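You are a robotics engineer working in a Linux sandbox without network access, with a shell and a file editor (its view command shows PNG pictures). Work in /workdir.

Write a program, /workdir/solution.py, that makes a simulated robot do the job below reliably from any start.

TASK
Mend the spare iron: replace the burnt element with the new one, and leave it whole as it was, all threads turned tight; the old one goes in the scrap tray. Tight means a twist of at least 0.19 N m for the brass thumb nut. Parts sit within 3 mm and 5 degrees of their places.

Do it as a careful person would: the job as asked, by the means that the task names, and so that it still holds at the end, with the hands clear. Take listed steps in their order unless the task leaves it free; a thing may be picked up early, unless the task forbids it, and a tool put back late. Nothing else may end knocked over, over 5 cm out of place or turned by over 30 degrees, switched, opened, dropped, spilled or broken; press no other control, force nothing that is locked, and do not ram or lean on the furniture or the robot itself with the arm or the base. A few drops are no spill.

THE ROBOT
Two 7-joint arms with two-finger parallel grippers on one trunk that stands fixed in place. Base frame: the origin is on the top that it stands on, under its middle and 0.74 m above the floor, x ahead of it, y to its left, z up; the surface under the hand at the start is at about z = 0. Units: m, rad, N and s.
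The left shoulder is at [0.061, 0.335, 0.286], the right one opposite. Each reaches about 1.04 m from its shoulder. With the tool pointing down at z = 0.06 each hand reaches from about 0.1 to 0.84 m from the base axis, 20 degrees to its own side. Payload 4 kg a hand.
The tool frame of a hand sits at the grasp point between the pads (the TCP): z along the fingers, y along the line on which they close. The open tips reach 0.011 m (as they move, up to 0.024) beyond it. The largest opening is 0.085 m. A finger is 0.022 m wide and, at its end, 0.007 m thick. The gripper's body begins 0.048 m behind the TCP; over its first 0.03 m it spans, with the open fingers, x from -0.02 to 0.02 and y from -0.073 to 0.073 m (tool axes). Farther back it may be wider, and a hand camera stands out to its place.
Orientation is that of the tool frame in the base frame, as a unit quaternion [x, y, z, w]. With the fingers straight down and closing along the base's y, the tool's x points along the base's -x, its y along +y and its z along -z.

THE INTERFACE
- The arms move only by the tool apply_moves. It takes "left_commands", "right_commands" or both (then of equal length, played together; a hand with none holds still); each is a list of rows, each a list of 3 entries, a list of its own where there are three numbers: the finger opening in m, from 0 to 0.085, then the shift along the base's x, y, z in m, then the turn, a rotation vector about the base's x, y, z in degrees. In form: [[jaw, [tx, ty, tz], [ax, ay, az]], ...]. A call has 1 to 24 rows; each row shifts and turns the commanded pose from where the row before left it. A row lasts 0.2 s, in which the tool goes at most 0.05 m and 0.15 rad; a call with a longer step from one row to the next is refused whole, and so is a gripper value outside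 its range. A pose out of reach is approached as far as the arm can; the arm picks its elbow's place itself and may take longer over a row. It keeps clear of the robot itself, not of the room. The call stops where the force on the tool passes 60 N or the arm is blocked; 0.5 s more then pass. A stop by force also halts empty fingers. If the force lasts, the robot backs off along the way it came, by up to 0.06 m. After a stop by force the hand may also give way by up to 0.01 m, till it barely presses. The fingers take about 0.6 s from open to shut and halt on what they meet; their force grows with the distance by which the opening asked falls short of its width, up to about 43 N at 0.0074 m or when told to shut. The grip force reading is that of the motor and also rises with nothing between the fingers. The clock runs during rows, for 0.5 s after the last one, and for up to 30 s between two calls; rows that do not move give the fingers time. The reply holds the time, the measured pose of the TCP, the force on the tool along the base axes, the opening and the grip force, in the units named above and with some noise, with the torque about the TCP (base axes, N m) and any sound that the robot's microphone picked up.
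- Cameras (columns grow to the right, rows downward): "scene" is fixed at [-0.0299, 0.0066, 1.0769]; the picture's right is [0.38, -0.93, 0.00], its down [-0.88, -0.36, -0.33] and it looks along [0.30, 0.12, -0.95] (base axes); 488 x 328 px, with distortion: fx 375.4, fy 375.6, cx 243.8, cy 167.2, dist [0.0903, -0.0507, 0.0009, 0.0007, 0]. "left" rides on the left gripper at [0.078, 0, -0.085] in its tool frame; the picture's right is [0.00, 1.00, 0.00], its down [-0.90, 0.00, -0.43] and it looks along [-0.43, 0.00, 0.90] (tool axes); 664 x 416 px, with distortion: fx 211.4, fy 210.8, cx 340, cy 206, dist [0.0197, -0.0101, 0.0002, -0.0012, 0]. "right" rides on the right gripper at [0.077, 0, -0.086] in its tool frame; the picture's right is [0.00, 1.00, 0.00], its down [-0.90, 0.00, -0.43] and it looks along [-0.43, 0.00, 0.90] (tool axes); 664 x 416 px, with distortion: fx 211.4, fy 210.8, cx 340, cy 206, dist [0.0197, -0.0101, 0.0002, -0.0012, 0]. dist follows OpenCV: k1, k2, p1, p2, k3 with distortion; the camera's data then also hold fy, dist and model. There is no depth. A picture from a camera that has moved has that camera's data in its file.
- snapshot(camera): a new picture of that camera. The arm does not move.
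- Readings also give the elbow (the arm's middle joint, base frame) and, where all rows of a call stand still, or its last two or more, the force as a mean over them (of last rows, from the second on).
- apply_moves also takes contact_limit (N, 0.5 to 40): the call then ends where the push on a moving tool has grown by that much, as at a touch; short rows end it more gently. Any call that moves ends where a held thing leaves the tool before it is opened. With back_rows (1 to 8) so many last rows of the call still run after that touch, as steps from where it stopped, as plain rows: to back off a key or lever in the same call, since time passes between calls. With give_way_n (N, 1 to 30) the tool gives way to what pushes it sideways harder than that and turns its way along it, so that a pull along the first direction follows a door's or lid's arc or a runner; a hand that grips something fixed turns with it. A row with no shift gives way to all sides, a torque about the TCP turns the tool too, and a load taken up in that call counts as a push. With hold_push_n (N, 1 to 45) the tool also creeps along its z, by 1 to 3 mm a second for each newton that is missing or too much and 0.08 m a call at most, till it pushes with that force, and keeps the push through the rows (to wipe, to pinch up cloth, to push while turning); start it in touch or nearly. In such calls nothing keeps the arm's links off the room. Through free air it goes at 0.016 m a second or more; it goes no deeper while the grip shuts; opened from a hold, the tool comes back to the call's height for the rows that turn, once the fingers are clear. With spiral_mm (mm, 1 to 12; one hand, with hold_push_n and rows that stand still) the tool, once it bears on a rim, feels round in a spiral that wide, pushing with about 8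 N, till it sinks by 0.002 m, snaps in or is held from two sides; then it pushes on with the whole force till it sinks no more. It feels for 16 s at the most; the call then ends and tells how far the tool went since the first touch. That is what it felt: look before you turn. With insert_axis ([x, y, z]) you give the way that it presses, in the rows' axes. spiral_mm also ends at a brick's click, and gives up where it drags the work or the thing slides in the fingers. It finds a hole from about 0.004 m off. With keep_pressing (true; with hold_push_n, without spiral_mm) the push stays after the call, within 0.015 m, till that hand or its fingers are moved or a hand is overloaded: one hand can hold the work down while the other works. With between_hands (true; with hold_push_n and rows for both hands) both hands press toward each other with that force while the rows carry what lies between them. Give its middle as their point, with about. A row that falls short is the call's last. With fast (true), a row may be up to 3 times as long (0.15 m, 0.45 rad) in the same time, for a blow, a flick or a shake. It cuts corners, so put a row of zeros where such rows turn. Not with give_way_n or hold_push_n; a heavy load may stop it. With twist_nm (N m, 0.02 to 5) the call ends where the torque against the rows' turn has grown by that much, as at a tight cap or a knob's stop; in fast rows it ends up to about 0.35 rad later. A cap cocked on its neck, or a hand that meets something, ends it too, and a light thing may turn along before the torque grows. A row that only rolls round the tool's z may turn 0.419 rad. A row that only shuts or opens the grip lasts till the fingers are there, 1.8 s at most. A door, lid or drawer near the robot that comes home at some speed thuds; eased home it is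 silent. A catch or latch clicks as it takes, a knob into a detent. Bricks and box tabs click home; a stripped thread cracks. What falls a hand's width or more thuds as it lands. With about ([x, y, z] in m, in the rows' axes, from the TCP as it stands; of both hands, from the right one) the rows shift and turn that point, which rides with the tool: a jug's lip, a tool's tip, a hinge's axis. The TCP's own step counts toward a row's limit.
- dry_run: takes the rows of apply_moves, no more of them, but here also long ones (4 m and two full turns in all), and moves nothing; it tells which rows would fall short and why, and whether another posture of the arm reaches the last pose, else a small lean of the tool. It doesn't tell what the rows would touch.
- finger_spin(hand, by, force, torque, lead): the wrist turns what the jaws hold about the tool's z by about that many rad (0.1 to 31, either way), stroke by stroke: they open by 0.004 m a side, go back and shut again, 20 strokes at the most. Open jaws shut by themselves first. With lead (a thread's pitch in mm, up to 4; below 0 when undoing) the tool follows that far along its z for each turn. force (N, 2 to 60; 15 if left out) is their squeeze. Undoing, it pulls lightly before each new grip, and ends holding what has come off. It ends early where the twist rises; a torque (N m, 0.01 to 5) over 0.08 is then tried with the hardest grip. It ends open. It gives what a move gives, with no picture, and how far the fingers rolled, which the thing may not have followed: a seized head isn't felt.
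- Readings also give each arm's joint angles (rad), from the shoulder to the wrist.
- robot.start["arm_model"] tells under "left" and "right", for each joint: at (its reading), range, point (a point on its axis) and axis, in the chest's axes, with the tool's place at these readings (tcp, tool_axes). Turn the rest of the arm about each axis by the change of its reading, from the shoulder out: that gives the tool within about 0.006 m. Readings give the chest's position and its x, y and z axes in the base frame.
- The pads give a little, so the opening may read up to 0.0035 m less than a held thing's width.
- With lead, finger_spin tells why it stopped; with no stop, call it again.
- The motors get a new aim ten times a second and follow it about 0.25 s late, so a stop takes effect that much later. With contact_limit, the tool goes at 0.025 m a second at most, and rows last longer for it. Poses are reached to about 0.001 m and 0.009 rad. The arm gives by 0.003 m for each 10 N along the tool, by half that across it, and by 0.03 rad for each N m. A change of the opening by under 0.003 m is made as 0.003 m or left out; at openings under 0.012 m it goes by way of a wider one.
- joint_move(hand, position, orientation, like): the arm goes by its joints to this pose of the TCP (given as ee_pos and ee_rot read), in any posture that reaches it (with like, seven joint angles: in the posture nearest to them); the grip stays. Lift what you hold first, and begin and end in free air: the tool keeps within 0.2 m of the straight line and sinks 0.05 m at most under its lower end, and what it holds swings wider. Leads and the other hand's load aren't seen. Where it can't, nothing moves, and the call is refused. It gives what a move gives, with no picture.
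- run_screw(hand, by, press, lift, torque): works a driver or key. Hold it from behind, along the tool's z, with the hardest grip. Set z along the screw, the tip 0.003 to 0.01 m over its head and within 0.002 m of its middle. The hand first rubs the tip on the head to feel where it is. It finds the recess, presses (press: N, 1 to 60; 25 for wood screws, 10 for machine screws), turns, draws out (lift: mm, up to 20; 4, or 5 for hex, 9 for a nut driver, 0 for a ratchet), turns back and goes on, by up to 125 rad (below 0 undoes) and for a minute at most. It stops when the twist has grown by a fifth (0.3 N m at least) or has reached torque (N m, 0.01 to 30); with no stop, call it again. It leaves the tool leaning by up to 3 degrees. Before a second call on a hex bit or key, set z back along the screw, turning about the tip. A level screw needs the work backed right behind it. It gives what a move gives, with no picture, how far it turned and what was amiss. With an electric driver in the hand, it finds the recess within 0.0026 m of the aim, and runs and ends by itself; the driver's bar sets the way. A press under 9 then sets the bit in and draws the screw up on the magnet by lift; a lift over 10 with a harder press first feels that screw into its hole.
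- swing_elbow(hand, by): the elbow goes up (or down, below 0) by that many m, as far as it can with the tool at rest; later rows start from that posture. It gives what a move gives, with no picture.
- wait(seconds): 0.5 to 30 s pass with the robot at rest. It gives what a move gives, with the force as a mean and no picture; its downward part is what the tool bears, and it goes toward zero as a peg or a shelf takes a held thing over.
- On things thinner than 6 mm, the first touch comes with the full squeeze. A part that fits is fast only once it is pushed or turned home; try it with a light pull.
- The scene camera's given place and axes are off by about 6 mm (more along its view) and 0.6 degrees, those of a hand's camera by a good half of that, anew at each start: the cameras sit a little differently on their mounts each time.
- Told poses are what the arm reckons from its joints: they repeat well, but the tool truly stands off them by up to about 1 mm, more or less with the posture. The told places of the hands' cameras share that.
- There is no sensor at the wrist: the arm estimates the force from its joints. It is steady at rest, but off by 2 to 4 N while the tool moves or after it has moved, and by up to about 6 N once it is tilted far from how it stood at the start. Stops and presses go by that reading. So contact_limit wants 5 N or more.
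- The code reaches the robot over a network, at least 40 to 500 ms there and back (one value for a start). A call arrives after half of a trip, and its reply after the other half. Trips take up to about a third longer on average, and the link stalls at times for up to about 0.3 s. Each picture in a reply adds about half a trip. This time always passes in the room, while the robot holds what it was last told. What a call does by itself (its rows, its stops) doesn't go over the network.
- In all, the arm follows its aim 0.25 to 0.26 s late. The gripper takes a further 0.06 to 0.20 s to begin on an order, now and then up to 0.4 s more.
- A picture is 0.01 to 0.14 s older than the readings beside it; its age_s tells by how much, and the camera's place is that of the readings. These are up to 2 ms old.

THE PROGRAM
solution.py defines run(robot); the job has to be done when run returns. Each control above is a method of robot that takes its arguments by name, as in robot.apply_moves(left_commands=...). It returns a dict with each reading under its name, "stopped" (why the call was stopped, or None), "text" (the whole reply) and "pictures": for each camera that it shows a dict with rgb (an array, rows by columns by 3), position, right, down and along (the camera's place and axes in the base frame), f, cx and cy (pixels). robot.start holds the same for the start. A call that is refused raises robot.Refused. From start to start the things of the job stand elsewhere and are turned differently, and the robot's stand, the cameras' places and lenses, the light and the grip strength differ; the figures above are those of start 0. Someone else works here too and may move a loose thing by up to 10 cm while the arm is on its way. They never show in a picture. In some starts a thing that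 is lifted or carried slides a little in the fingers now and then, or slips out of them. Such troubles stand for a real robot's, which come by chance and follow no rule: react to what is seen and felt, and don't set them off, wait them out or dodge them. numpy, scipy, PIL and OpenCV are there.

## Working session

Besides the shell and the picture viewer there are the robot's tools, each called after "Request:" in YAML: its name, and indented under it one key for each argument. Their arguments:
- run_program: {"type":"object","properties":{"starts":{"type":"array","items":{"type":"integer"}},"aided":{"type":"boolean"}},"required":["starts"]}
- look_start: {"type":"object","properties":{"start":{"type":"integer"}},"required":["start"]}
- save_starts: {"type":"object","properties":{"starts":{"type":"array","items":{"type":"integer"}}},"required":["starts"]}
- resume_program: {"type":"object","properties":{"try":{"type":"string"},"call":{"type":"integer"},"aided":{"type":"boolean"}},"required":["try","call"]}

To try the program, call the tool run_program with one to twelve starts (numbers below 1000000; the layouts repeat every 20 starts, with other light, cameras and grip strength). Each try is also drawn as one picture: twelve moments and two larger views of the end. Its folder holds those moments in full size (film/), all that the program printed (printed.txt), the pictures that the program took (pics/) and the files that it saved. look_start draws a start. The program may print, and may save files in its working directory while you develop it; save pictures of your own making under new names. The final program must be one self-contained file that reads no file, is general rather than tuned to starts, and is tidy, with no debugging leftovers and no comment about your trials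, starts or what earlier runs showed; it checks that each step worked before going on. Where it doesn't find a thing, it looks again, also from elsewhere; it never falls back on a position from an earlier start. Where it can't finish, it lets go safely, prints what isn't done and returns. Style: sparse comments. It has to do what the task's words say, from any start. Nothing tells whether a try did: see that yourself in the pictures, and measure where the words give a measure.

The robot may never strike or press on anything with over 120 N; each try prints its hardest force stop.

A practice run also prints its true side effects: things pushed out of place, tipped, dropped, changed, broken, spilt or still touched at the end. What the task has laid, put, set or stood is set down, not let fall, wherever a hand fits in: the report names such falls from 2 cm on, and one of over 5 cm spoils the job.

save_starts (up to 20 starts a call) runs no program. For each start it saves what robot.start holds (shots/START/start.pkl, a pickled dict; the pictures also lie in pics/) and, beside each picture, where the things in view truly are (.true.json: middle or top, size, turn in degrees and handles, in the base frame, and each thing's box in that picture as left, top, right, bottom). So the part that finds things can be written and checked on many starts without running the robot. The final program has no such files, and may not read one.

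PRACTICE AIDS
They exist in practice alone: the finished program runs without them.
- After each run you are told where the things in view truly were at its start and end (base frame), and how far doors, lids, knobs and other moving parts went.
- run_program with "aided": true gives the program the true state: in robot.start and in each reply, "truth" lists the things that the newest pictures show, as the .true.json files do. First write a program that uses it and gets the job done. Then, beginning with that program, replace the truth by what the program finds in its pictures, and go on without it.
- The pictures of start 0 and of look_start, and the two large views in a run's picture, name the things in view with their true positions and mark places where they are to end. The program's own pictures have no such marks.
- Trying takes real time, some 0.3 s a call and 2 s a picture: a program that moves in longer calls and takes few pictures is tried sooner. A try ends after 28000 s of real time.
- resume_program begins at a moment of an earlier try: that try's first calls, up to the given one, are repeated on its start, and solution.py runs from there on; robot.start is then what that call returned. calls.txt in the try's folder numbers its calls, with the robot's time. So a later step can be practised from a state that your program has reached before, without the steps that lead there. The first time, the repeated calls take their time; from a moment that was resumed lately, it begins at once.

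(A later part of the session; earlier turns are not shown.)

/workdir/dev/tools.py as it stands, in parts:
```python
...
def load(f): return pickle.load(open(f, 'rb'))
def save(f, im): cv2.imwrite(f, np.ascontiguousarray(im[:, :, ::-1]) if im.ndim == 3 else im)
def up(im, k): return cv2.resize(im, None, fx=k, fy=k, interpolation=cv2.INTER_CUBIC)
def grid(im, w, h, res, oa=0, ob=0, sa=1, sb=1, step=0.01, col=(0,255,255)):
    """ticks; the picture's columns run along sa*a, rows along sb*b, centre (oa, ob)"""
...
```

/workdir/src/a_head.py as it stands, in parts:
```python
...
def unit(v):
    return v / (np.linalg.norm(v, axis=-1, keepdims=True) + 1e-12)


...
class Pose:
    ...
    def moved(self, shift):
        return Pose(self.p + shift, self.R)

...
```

View /workdir/v/a.png

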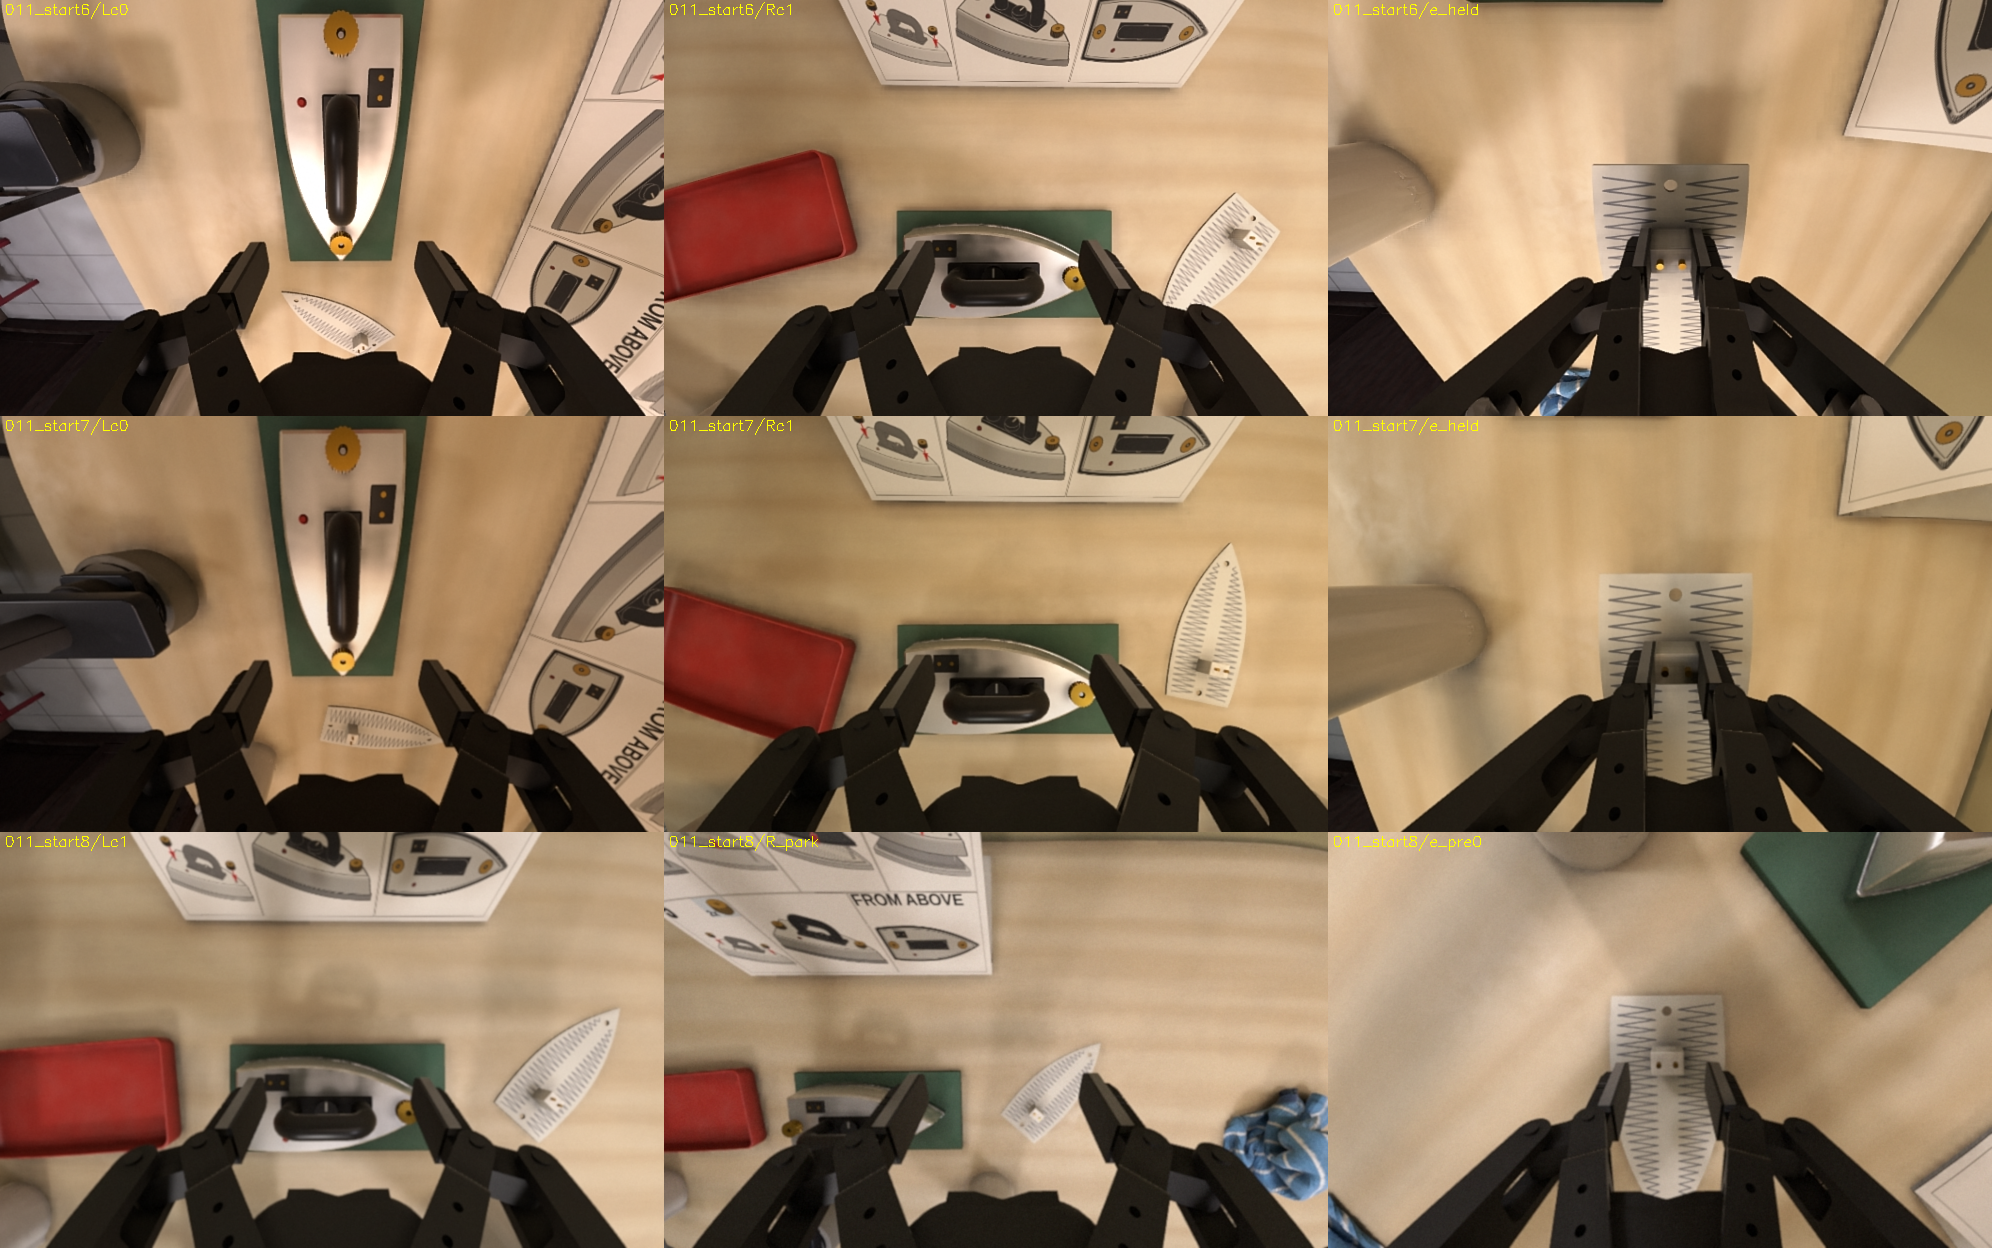

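```bash
cd /workdir; cat > src/b_view.py <<'E'


# ---------------------------------------------------------------- pictures

class View:
    """A hand camera's picture, with the correction of the camera's mount."""

    def __init__(self, picture, tool, opening, mount):
        self.rgb = picture['rgb']
        self.light = (self.rgb.astype(np.float32) / 255) ** 2.2
        self.focal = np.array([picture['f'], picture['fy']])
        self.middle = np.array([picture['cx'], picture['cy']])
        self.dist = np.array(picture['dist'], float)
        u, _, vt = np.linalg.svd(np.array([picture[k] for k in ('right', 'down', 'along')], float).T)
        self.told = Pose(picture['position'], u @ vt)
        self.tool, self.opening = tool, opening
        self.set_mount(mount)
        self.mask_gripper()

    def set_mount(self, mount):
        self.camera = self.told @ Pose(mount[:3], rot(mount[3:]))

    def mask_gripper(self):
        mask = np.zeros(self.rgb.shape[:2], np.uint8)
        mask[3:-3, 3:-3] = 255
        for body in gripper_bodies(self.opening):
            corners = self.project(self.tool.at(body), clip=False)
            cv2.fillConvexPoly(mask, cv2.convexHull(corners.round().astype(np.int32)), 0)
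        self.mask = mask

    def project(self, points, clip=True):
        d = (points - self.camera.p) @ self.camera.R
        depth = np.maximum(d[..., 2], 1e-3)
        x, y = d[..., 0] / depth, d[..., 1] / depth
        k1, k2, p1, p2, k3 = self.dist
        r2 = np.minimum(x * x + y * y, 4.5)
        k = 1 + r2 * (k1 + r2 * (k2 + r2 * k3))
        uv = np.stack([x * k + 2 * p1 * x * y + p2 * (r2 + 2 * x * x),
                       y * k + 2 * p2 * x * y + p1 * (r2 + 2 * y * y)], -1) * self.focal + self.middle
        return np.where((r2 >= 4.5)[..., None], -1e3, uv) if clip else uv

    def sample(self, image, uv, how=cv2.INTER_LINEAR):
        uv = np.asarray(uv, np.float32)
        if uv.ndim == 2:
            return cv2.remap(image, uv[None], None, how)[0]
        return cv2.remap(image, uv, None, how)

    def shows(self, uv):
        return self.sample(self.mask, uv, cv2.INTER_NEAREST) > 0

    def from_above(self, z, middle, reach, step):
        """The plane at height z as a map: columns run along x, rows along y."""
        ticks = np.arange(-reach, reach + step / 2, step)
        x, y = np.meshgrid(middle[0] + ticks, middle[1] + ticks)
        points = np.stack([x, y, np.full_like(x, z)], -1)
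        uv = self.project(points)
        return self.sample(self.rgb, uv, cv2.INTER_CUBIC).astype(np.float32), self.shows(uv), points


def gripper_bodies(opening):
    """Boxes in the tool frame that enclose the gripper."""
    def slab(*sections):
        return np.array([[x, y, z] for half, near, far, z in sections for x in (-half, half) for y in (near, far)])

    gap = opening / 2
    tip = tip_length(opening)
    bodies = [slab((0.036, -0.04, 0.04, -0.062), (0.036, -0.04, 0.04, -0.09))]
    for side in (1, -1):
        for sections in (((0.012, gap - 0.001, gap + 0.009, tip + 0.001), (0.012, gap - 0.001, gap + 0.011, tip - 0.04)),
                         ((0.015, gap + 0.003, gap + 0.014, tip - 0.02), (0.015, gap + 0.001, gap + 0.03, tip - 0.05)),
                         ((0.02, gap - 0.001, gap + 0.032, tip - 0.043), (0.02, 0.006, 0.07, -0.085))):
            bodies.append(slab(*sections) * [1, side, 1])
    return bodies


def tip_length(opening):
    return 0.0245 - 0.0135 * (opening / 0.085) ** 2.5


class Shape:
    """Points along a thing's edges and dark lines, in its own frame."""

    FIELDS = 'points', 'tangents', 'sign', 'line', 'facing'

    def __init__(self, *strokes):
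        for name, columns in zip(self.FIELDS, zip(*strokes)):
            setattr(self, name, np.concatenate(columns))


def stroke(corners, z, step=3, closed=True, sign=0, line=False, far_side=False, trim=0.0):
    """Edge points along a polygon in mm. sign is 1 where an anticlockwise polygon is dark inside."""
    corners = np.array([(*c, z)[:3] for c in corners], float)
    points, tangents = [], []
    for a, b in zip(corners, np.roll(corners, -1, 0) if closed else corners[1:]):
        length = np.linalg.norm(b - a)
        count = max(1, round(length * (1 - 2 * trim) / step))
        share = trim + (1 - 2 * trim) * (np.arange(count) + 0.5) / count
        points.append(a + (b - a) * share[:, None])
        tangents.append(np.tile((b - a) / length, (count, 1)))
    points, tangents = np.vstack(points) * MM, np.vstack(tangents)
    count = len(points)
    return points, tangents, np.full(count, sign), np.full(count, line), np.cross(UP, tangents) * far_side


def circle(x, y, radius, count=16):
    a = np.arange(count) * 2 * np.pi / count
    return np.stack([np.cos(a), np.sin(a)], 1) * radius / np.cos(np.pi / count) + [x, y]


def box(x0, x1, y0, y1):
    return [(x0, y0), (x1, y0), (x1, y1), (x0, y1)]


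def trace(view, shape, pose, reach):
    """Searches across each point of the shape for its edge or line in the picture."""
    points = pose.at(shape.points)
    uv = view.project(points)
    along = unit(view.project(points + 1e-4 * shape.tangents @ pose.R.T) - uv)
    across = along[:, ::-1] * [-1, 1]
    seen = view.shows(uv) & view.shows(uv + 2 * across) & view.shows(uv - 2 * across)
    seen &= np.sum((view.camera.p - points) * (shape.facing @ pose.R.T), 1) >= 0
    index = np.flatnonzero(seen)
    if not len(index):
        return index, np.zeros((0, 2)), np.zeros((0, 2)), np.zeros(0)
    uv, along, across = uv[index], along[index], across[index]
    offsets = np.arange(-reach - 2, reach + 2.25, 0.5)
    spots = uv[:, None] + across[:, None] * offsets[:, None]
    profile = sum(view.sample(view.light, spots + k * along[:, None], cv2.INTER_CUBIC) for k in (-1, 0, 1)) / 3
    profile /= (profile.mean((1, 2), keepdims=True).clip(0) + 0.004) ** 0.55
    slope = profile[:, 4:-2] - profile[:, 2:-4]
    sign = shape.sign[index, None]
    response = np.linalg.norm(slope, axis=2) * (slope[..., 0] * sign >= 0)
    grey = profile.mean(2)
    valley = np.minimum(grey[:, 6:], grey[:, :-6]) + (grey[:, 6:] + grey[:, :-6]) / 2 - 2 * grey[:, 3:-3]
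    response = np.where(shape.line[index, None], valley, response) * view.shows(spots[:, 3:-3])
    before, here, after = response[:, :-2], response[:, 1:-1], response[:, 2:]
    offsets = offsets[4:-4]
    best = np.argmax(here * ((here >= before) & (here > after)) / (1 + (offsets / reach * 1.5) ** 2), 1)
    a, b, c = (r[np.arange(len(best)), best] for r in (before, here, after))
    peak = (b >= a) & (b > c)
    shift = offsets[best] + 0.25 * (a - c) / np.minimum(a - 2 * b + c, -1e-9) * peak
    return index, uv + across * shift[:, None], across, np.clip((b - 0.015) / 0.06, 0, 1) * peak


def misses(view, shape, pose, traced):
    index, found, across, _ = traced
    return np.sum((view.project(pose.at(shape.points[index])) - found) * across, 1)


def solve(residuals, size, prior, scale):
    """Gauss-Newton with Cauchy weights; residuals(x) gives misses and their weights."""
    x = np.zeros(size)
    miss, weight = residuals(x)
    jacobian = np.stack([(residuals(x + 1e-6 * e)[0] - miss) / 1e-6 for e in np.eye(size)], 1)
    offset, spread = prior
    for _ in range(8):
        w = weight / (1 + ((miss + jacobian @ x) / scale) ** 2) / (1 + scale ** 2)
        x = -np.linalg.solve(jacobian.T @ (jacobian * w[:, None]) + np.diag(spread ** -2.0),
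                             jacobian.T @ (w * miss) + offset / spread ** 2)
    return x


def fit(views, shape, pose, spread, reaches=(6, 4, 3, 2, 2)):
    """Moves the shape onto its edges. spread: freedom along and about its axes in mm and degrees.

    Returns the pose, the share of its visible edges that were met, and the share that is visible.
    """
    spread = np.array(spread, float) * ([MM] * 3 + [np.pi / 180] * 3)
    middle = shape.points.mean(0)
    start, total = pose, np.zeros(6)

    def placed(x):
        turn = rot(x[3:])
        return start @ Pose(middle + x[:3] - turn @ middle, turn)

    for reach in reaches:
        traces = [trace(view, shape, pose, reach) for view in views]
        weight = np.concatenate([t[3] for t in traces])
        if weight.sum() < 6:
            return pose, 0.0, 0.0

        def residuals(x):
            trial = placed(total + x)
            return np.concatenate([misses(v, shape, trial, t) for v, t in zip(views, traces)]), weight

        total = total + solve(residuals, 6, (total, spread), reach / 5)
        pose = placed(total)
    miss, _ = residuals(np.zeros(6))
    met = np.mean((abs(miss) < 0.7) * np.minimum(1, 2 * weight))
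    return pose, met, len(weight) / len(shape.points) / len(views)
E
cat > dev/lib.py <<'E'
import sys, glob, pickle, os
sys.path.insert(0, '/workdir/dev')
from tools import save, up, grid, load
for _f in sorted(glob.glob('/workdir/src/[a-e]_*.py')): exec(compile(open(_f).read(), _f, 'exec'))
np.set_printoptions(suppress=True, linewidth=200, precision=3)
def view(f, mount=np.zeros(6)):
    d = load(f); v = View(d['pic'], Pose(d['p'], d['R']), d['w'], mount); v.truth = d.get('truth'); v.name = f; return v
def draw(v, items=(), k=2, crop=None, mask=True, gam=1):
    im = up(v.rgb, k)
    if gam != 1: im = (255 * (im / 255.) ** gam).astype(np.uint8)
    if mask:
        cs, _ = cv2.findContours(up(v.mask, k), cv2.RETR_LIST, cv2.CHAIN_APPROX_SIMPLE); cv2.drawContours(im, cs, -1, (0, 255, 255), 1)
    for shape, pose in items:
        t = trace(v, shape, pose, 2); m = misses(v, shape, pose, t)
        for p, mm, w in zip(v.project(pose.at(shape.points[t[0]])), m, t[3]):
            cv2.circle(im, tuple(int(round(c * 16)) for c in (p + .5) * k - .5), 14, (0, 255, 0) if abs(mm) < .7 and w > .3 else (255, 0, 0), -1, cv2.LINE_AA, 4)
    if crop: im = im[crop[1] * k:crop[3] * k, crop[0] * k:crop[2] * k]
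    im = np.ascontiguousarray(im); cv2.putText(im, v.name[-28:], (4, 14), 0, 0.5, (255, 255, 0), 1)
    return im
def tile(ims, cols, out='/workdir/v/a.png'):
    ims = list(ims)
    while len(ims) % cols: ims.append(ims[0] * 0)
    save(out, np.vstack([np.hstack(ims[i:i + cols]) for i in range(0, len(ims), cols)]))
def rect(v, pose, x0, x1, y0, y1, z, res=0.2, ticks=True, gam=0.8, side=False):
    a = np.arange(x0, x1, res) + res / 2; b = np.arange(y1, y0, -res) - res / 2
    X, Y = np.meshgrid(a, b)
    P = np.stack([X, np.full_like(X, z), Y] if side else [X, Y, np.full_like(X, z)], -1) * MM
    im = v.sample(v.rgb, v.project(pose.at(P)), cv2.INTER_CUBIC); im = (255 * (im / 255.) ** gam).astype(np.uint8)
    return grid(im, (x1 - x0) * MM, (y1 - y0) * MM, res * MM, (x0 + x1) / 2 * MM, (y0 + y1) / 2 * MM, 1, -1) if ticks else im
E
cat > /tmp/c.py <<'E'
exec(open('dev/lib.py').read())
MAT = Shape(stroke(box(-150,150,-75,75), 9, step=5, sign=1, far_side=True))
def calib(files, mat):
    vs=[view(f) for f in files]; x=np.zeros(13)
    spread=np.array([5e-3]*3+[0.008]*3+[0.01,0.01,0.0004,0.001,0.001,0.05,0.2])
    def place(x):
        for v in vs: v.set_mount(x[:6])
        return Pose(mat.p+x[6:9], rot(x[9:12])@mat.R)
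    for reach in (16,10,6,4,3,2,2):
        m=place(x); tr=[trace(v,MAT,m,reach) for v in vs]; w=np.concatenate([t[3] for t in tr])
        def res(d):
            m=place(x+d); return np.concatenate([misses(v,MAT,m,t) for v,t in zip(vs,tr)])+(x+d)[12], w*4
        x=x+solve(res,13,(x,spread),reach/6)
    r=res(np.zeros(13))[0]
    print('mm',x[:3]*1e3,'deg',np.degrees(x[3:6]),'mat',x[6:9]*1e3,np.degrees(x[9:12]),'bias %.2f'%x[12],len(r),'mad %.3f'%np.median(abs(r)))
    return x[:6], place(x)
import json
out={}
Lf = [f'runs/003_start0/{n}.pkl' for n in ('top180','side0','side1','n1L')] + [f'runs/007_start0/{n}.pkl' for n in ('nutup2','cover0','cover1')] + [f'runs/009_start0/{n}.pkl' for n in ('c_pre','c_grip','c_away','c_table','p0','p1','p2','p3','p4')]+[f'runs/010_start0/{n}.pkl' for n in 'b0 b1 s0 s1 s2 s3'.split()]
Rf = [f'runs/002_start0/{n}.pkl' for n in ('iron0','iron1','iron2','el0','el1')] + [f'runs/003_start0/{n}.pkl' for n in ('n0','n1','n2','n3')] + ['runs/007_start0/nutup.pkl','runs/007_start0/nuttable.pkl']
m0=Pose([0.28,0.07,0],yaw=-90)
for k,f in (('0L',Lf),('0R',Rf)): a,b=calib(f,m0); out[k]=(a,b.p,b.R)
for st in (1,3,4,5,6,7,8):
    T=json.load(open(glob.glob(f'shots/{st}/pics/*scene.true.json')[0]))['things']
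    c=[t for t in T if 'mat' in t['name']][0]['centre']
    for arm in 'LR':
        print(st,arm,end=' '); a,b=calib([f'runs/011_start{st}/{arm}{n}.pkl' for n in ('c0','c1','c2','_park')],Pose([c[0],c[1],0],yaw=-90)); out[f'{st}{arm}']=(a,b.p,b.R)
pickle.dump(out,open('dev/mounts.pkl','wb'))
tile([draw(view(f,out[k][0]),k=1) for f,k in (('runs/011_start4/Rc0.pkl','4R'),('runs/011_start4/e_pre0.pkl','4R'),('runs/011_start4/e_held.pkl','4R'),('runs/010_start0/pl_up.pkl','0L'),('runs/013_start0/above.pkl','0L'),('runs/009_start0/c_up3.pkl','0L'))],3)
E
python3 /tmp/c.py
```

```text
mm [0.201 6.172 4.074] deg [0.023 0.161 0.189] mat [ 1.731 -0.526 -0.857] [-0.018 -0.134  0.146] bias -0.00 2720 mad 0.144
mm [ 1.387 -0.458 -4.052] deg [-0.529  0.169 -0.405] mat [-0.43   0.305 -0.57 ] [-0.006 -0.002  0.051] bias 0.01 1244 mad 0.133
1 L mm [ 0.901  1.584 -3.569] deg [ 0.215 -0.263 -0.126] mat [ 0.318 -0.35  -0.005] [0.059 0.011 0.01 ] bias 0.10 419 mad 0.116
1 R mm [-6.715  0.881  0.075] deg [ 0.586  1.082 -0.499] mat [ 0.608  0.155 -0.091] [-0.039 -0.011  0.763] bias -0.58 400 mad 0.149
3 L mm [ 2.959  2.616 -1.743] deg [-0.088  0.052 -0.095] mat [ 1.124 -0.171  0.035] [ 0.019  0.001 -0.027] bias -0.08 434 mad 0.121
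3 R mm [3.109 0.26  0.871] deg [0.142 0.088 0.01 ] mat [-0.133  0.779 -0.261] [0.021 0.013 0.077] bias 0.08 426 mad 0.106
4 L mm [ 0.011  3.422 -3.701] deg [-0.263 -0.237  0.19 ] mat [-0.385  1.087 -0.087] [0.009 0.01  0.034] bias -0.17 432 mad 0.100
4 R mm [1.768 0.773 6.689] deg [-0.212 -0.271  0.099] mat [-0.47   2.955  0.23 ] [ 0.028  0.012 -0.381] bias 0.36 419 mad 0.130
5 L mm [ 4.198 -0.403 -0.178] deg [ 0.26  -0.214  0.562] mat [-0.855  1.766  0.37 ] [ 0.023  0.011 -0.431] bias 0.30 442 mad 0.136
5 R mm [ 0.866  1.955 -2.413] deg [-0.069  0.007  0.11 ] mat [-0.13   0.33  -0.344] [0.019 0.014 0.081] bias -0.02 412 mad 0.106
6 L mm [-1.053  0.506 -1.928] deg [0.155 0.259 0.328] mat [-0.073  2.223 -0.25 ] [ 0.035  0.008 -0.084] bias -0.02 451 mad 0.109
6 R mm [-1.27   1.859 -2.251] deg [ 0.312  0.159 -0.032] mat [-0.069  0.615 -0.276] [0.001 0.017 0.104] bias -0.18 404 mad 0.127
7 L mm [-3.059 -0.452 -0.342] deg [-0.142  0.072  0.121] mat [-0.383 -0.043 -0.277] [-0.016  0.01   0.04 ] bias -0.13 423 mad 0.097
7 R mm [-4.312 -0.931  0.987] deg [-0.418 -0.201  0.732] mat [0.773 2.156 0.34 ] [-0.017 -0.009 -0.42 ] bias 0.49 400 mad 0.113
8 L mm [-0.246 -0.956 -3.206] deg [ 0.331  0.426 -0.124] mat [-1.001  0.562 -0.126] [0.011 0.006 0.134] bias 0.02 430 mad 0.098
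8 R mm [1.368 1.814 2.93 ] deg [ 0.097 -0.191  0.215] mat [ 0.309  0.181 -0.185] [0.025 0.    0.086] bias -0.16 394 mad 0.087
```

View /workdir/v/a.png

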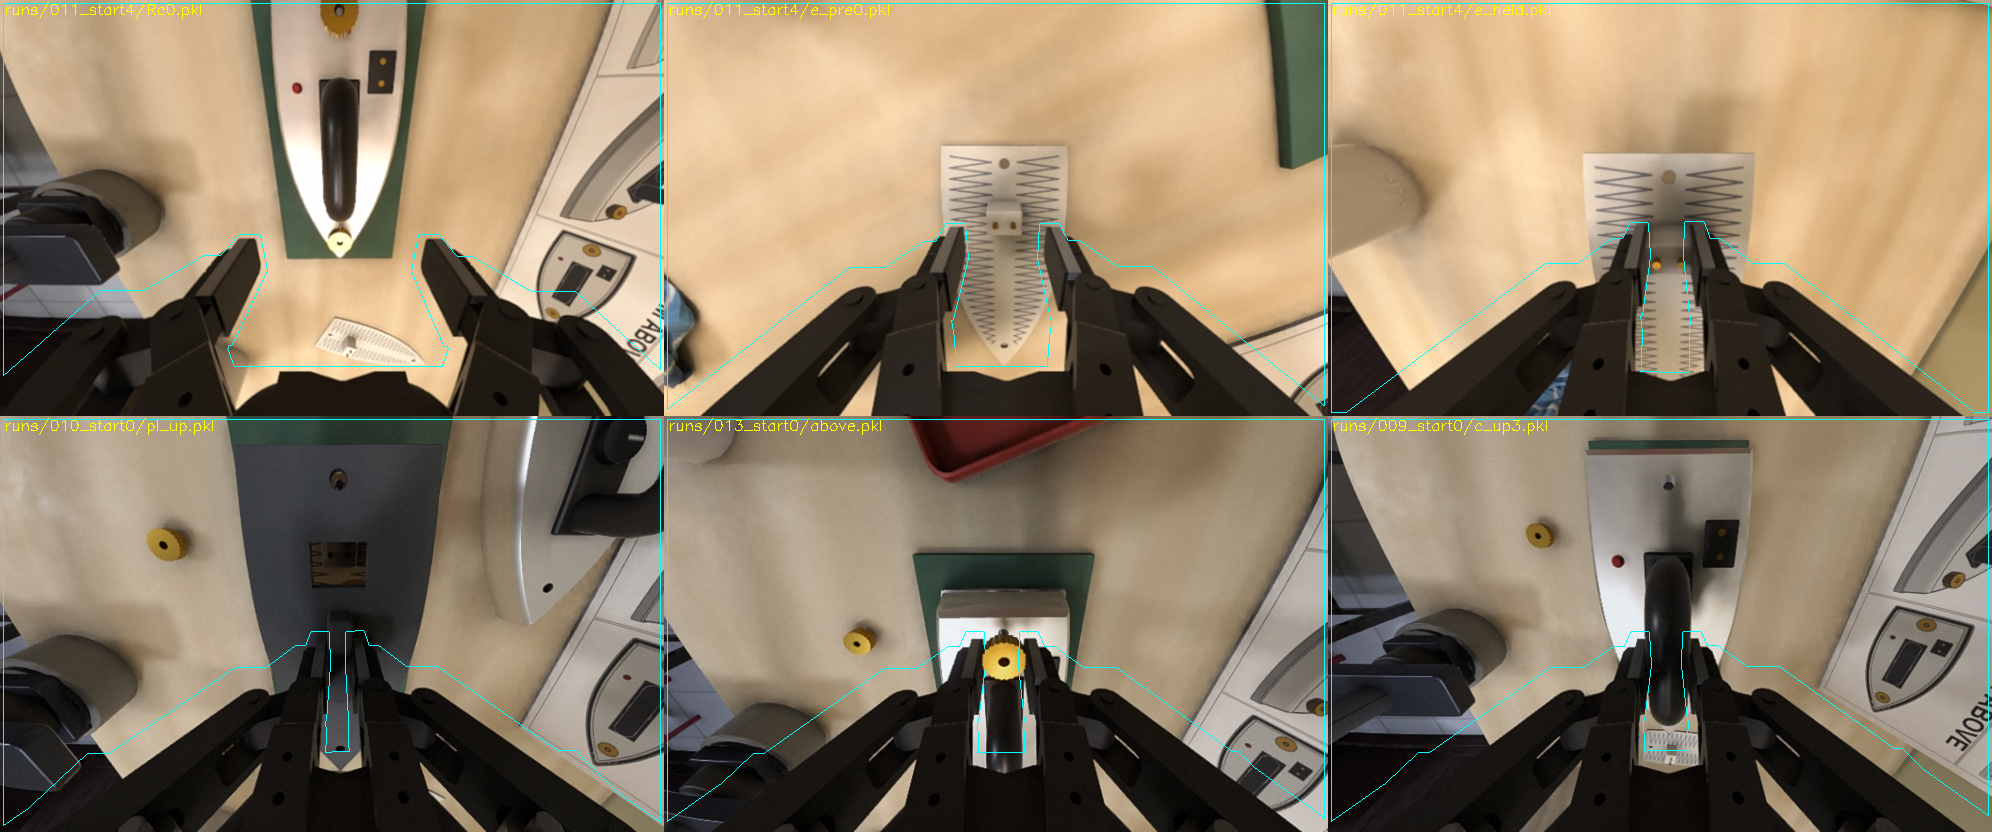

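```bash
cd /workdir; python3 - <<'E'
s=open('src/b_view.py').read()
s=s.replace("""    def __init__(self, *strokes):
""","""    def __init__(self, *strokes, green=0):
        self.green = green
""")
s=s.replace('''    """Points along a thing's edges and dark lines, in its own frame."""''','''    """Points along a thing's edges and dark lines. green is 1 where the mat lies inside them, -1 outside."""''')
s=s.replace("""    grey = profile.mean(2)
""","""    if shape.green:
        green = np.log((profile[..., 1].clip(0) + 0.01) / (profile[..., 0].clip(0) + 0.01))
        response *= (green[:, :-6] - green[:, 6:]) * shape.green > 0.35
    grey = profile.mean(2)
""")
s=s[:s.index("    gap = opening / 2")]+'''    gap, tip = opening / 2, tip_length(opening)
    bodies = [slab((0.031, -0.04, 0.04, -0.065), (0.031, -0.04, 0.04, -0.09))]
    for side in (1, -1):
        for sections in (((0.011, gap, gap + 0.008, tip), (0.011, gap, gap + 0.009, tip - 0.038)),
                         ((0.008, gap + 0.006, gap + 0.013, tip - 0.018), (0.013, gap + 0.005, gap + 0.026, tip - 0.05)),
                         ((0.018, gap + 0.003, gap + 0.024, tip - 0.047), (0.018, 0.008, 0.06, -0.085))):
            bodies.append(slab(*sections) * [1, side, 1])
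    return bodies
'''+s[s.index("\n\ndef tip_length"):]
open('src/b_view.py','w').write(s)
s=open('/tmp/c.py').read()
s=s.replace("far_side=True))","far_side=True), green=1)").replace("(16,10,6,4,3,2,2)","(20,14,10,6,4,3,2,2)").replace("reach/6","reach/4")
open('/tmp/c.py','w').write(s)
E
cp /tmp/c.py dev/calall.py; python3 /tmp/c.py
```

```text
mm [0.171 6.147 4.097] deg [0.017 0.165 0.207] mat [ 1.723 -0.549 -0.868] [-0.015 -0.136  0.133] bias -0.01 2940 mad 0.167
mm [ 1.428 -0.513 -4.   ] deg [-0.54   0.16  -0.411] mat [-0.436  0.288 -0.598] [-0.015 -0.009  0.052] bias -0.02 1288 mad 0.156
1 L mm [ 1.105  1.506 -3.723] deg [ 0.184 -0.303 -0.137] mat [ 0.314 -0.359  0.05 ] [0.046 0.011 0.002] bias 0.12 425 mad 0.131
1 R mm [-0.684 -1.202 -3.387] deg [ 0.24  -0.276 -0.207] mat [ 0.638  0.113 -0.185] [-0.014  0.008 -0.036] bias -0.04 425 mad 0.106
3 L mm [ 3.089  2.21  -2.092] deg [-0.157  0.018 -0.066] mat [ 1.112 -0.023  0.007] [-0.006 -0.002 -0.077] bias -0.04 447 mad 0.138
3 R mm [3.068 0.213 0.775] deg [ 0.126  0.099 -0.001] mat [-0.132  0.725 -0.246] [0.023 0.014 0.092] bias 0.09 452 mad 0.100
4 L mm [ 0.215  3.017 -4.423] deg [-0.326 -0.294  0.239] mat [-0.432  1.223 -0.18 ] [-0.023  0.007 -0.038] bias -0.11 446 mad 0.111
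4 R mm [-0.562  4.329 11.164] deg [ 0.078  0.256 -0.164] mat [-0.764  0.376 -0.448] [-0.001  0.025  0.04 ] bias -0.26 442 mad 0.092
5 L mm [3.068 1.904 3.027] deg [0.375 0.115 0.234] mat [-0.884 -0.558 -0.433] [-0.011  0.019 -0.009] bias -0.08 453 mad 0.138
5 R mm [ 0.829  2.114 -2.5  ] deg [-0.077  0.01   0.129] mat [-0.144  0.363 -0.238] [-0.002  0.012  0.045] bias -0.04 441 mad 0.128
6 L mm [-1.06   0.411 -1.77 ] deg [0.107 0.272 0.288] mat [-0.083  1.947 -0.443] [-0.006  0.008 -0.05 ] bias -0.04 454 mad 0.120
6 R mm [-1.65   1.705 -2.322] deg [0.308 0.205 0.116] mat [-0.087  0.805 -0.345] [-0.002  0.02  -0.009] bias -0.18 429 mad 0.112
7 L mm [-2.889 -1.226 -0.98 ] deg [-0.26   0.031  0.133] mat [-0.4    0.014 -0.282] [-0.039  0.001  0.015] bias -0.13 439 mad 0.109
7 R mm [-2.839  3.477  4.728] deg [-0.077 -0.408  0.067] mat [ 0.453 -0.51   0.166] [-0.024 -0.01   0.091] bias 0.04 415 mad 0.156
8 L mm [ 0.337 -1.092 -3.339] deg [ 0.268  0.308 -0.132] mat [-1.024  0.572 -0.078] [-0.043 -0.001  0.088] bias -0.07 436 mad 0.157
8 R mm [1.656 1.78  2.502] deg [ 0.067 -0.253  0.218] mat [ 0.29   0.217 -0.223] [ 0.003 -0.001  0.041] bias -0.14 405 mad 0.092
```

View /workdir/v/a.png

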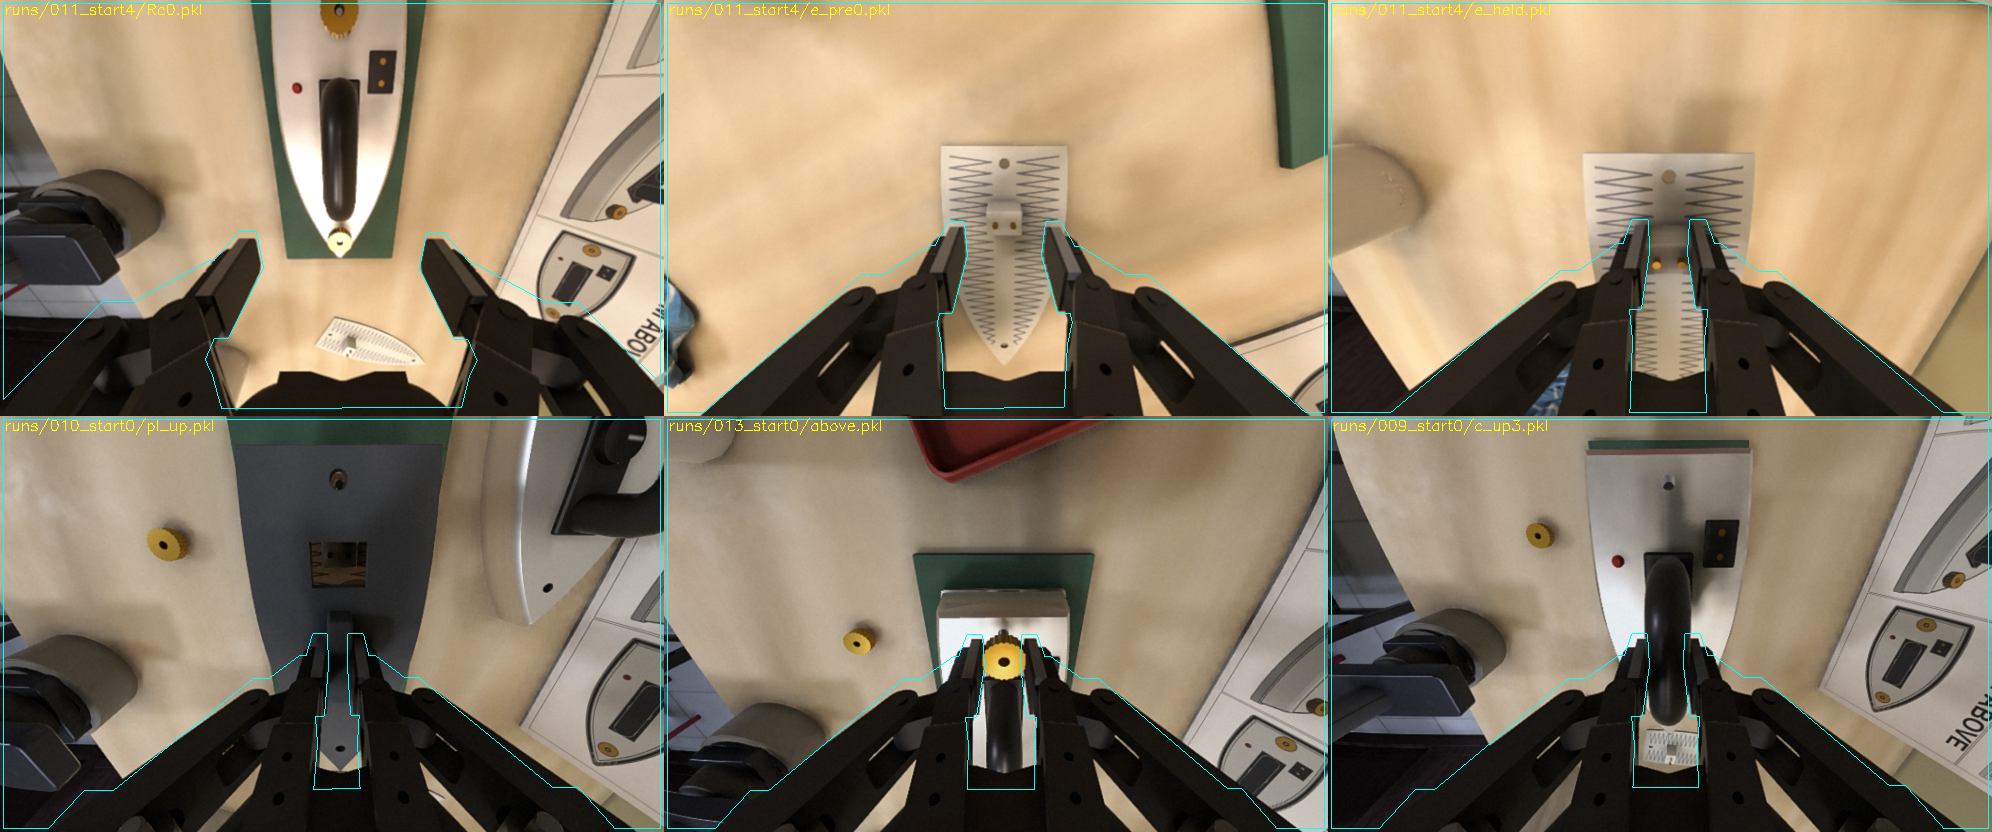

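```bash
cd /workdir; sed -i 's/slab((0.031, -0.04, 0.04, -0.065), (0.031, -0.04, 0.04, -0.09))/slab((0.015, -0.04, 0.04, -0.048), (0.033, -0.04, 0.04, -0.065))/' src/b_view.py
cat >> dev/lib.py <<'E'
MOUNTS = pickle.load(open('/workdir/dev/mounts.pkl', 'rb'))
def V(run, name, key=None):
    f = glob.glob(f'/workdir/runs/{run}*/{name}.pkl')[0]
    return view(f, MOUNTS[key][0])
def tpose(v, name, back, z):
    t = [t for t in v.truth if name in t['name'] and 'foot_top_z' in t][0]
    return Pose([*t['centre'][:2], z], yaw=t['yaw']) @ Pose([-back * MM, 0, 0])
E
cat > /tmp/c.py <<'E'
exec(open('dev/lib.py').read())
ims=[]
for n in ('ne0','ne1'):
    v=V('010',n,'0R'); p=tpose(v,'new el',99,-0.0006)
    ims.append(rect(v,p,-20,220,-55,55,3,res=0.15))
v=V('010','pl_table','0L'); p=Pose([0.4385+0.0017,0.032-0.0005,-0.0008],yaw=-90); print(tpose(v,'plate',99,0).p)
ims.append(rect(v,tpose(v,'pressure',99,-0.0008).moved([0.0017,-0.0005,0]),-20,220,-55,55,7,res=0.15,gam=0.6))
tile(ims,1)
E
python3 /tmp/c.py
```

```text
[0.438 0.032 0.   ]
```

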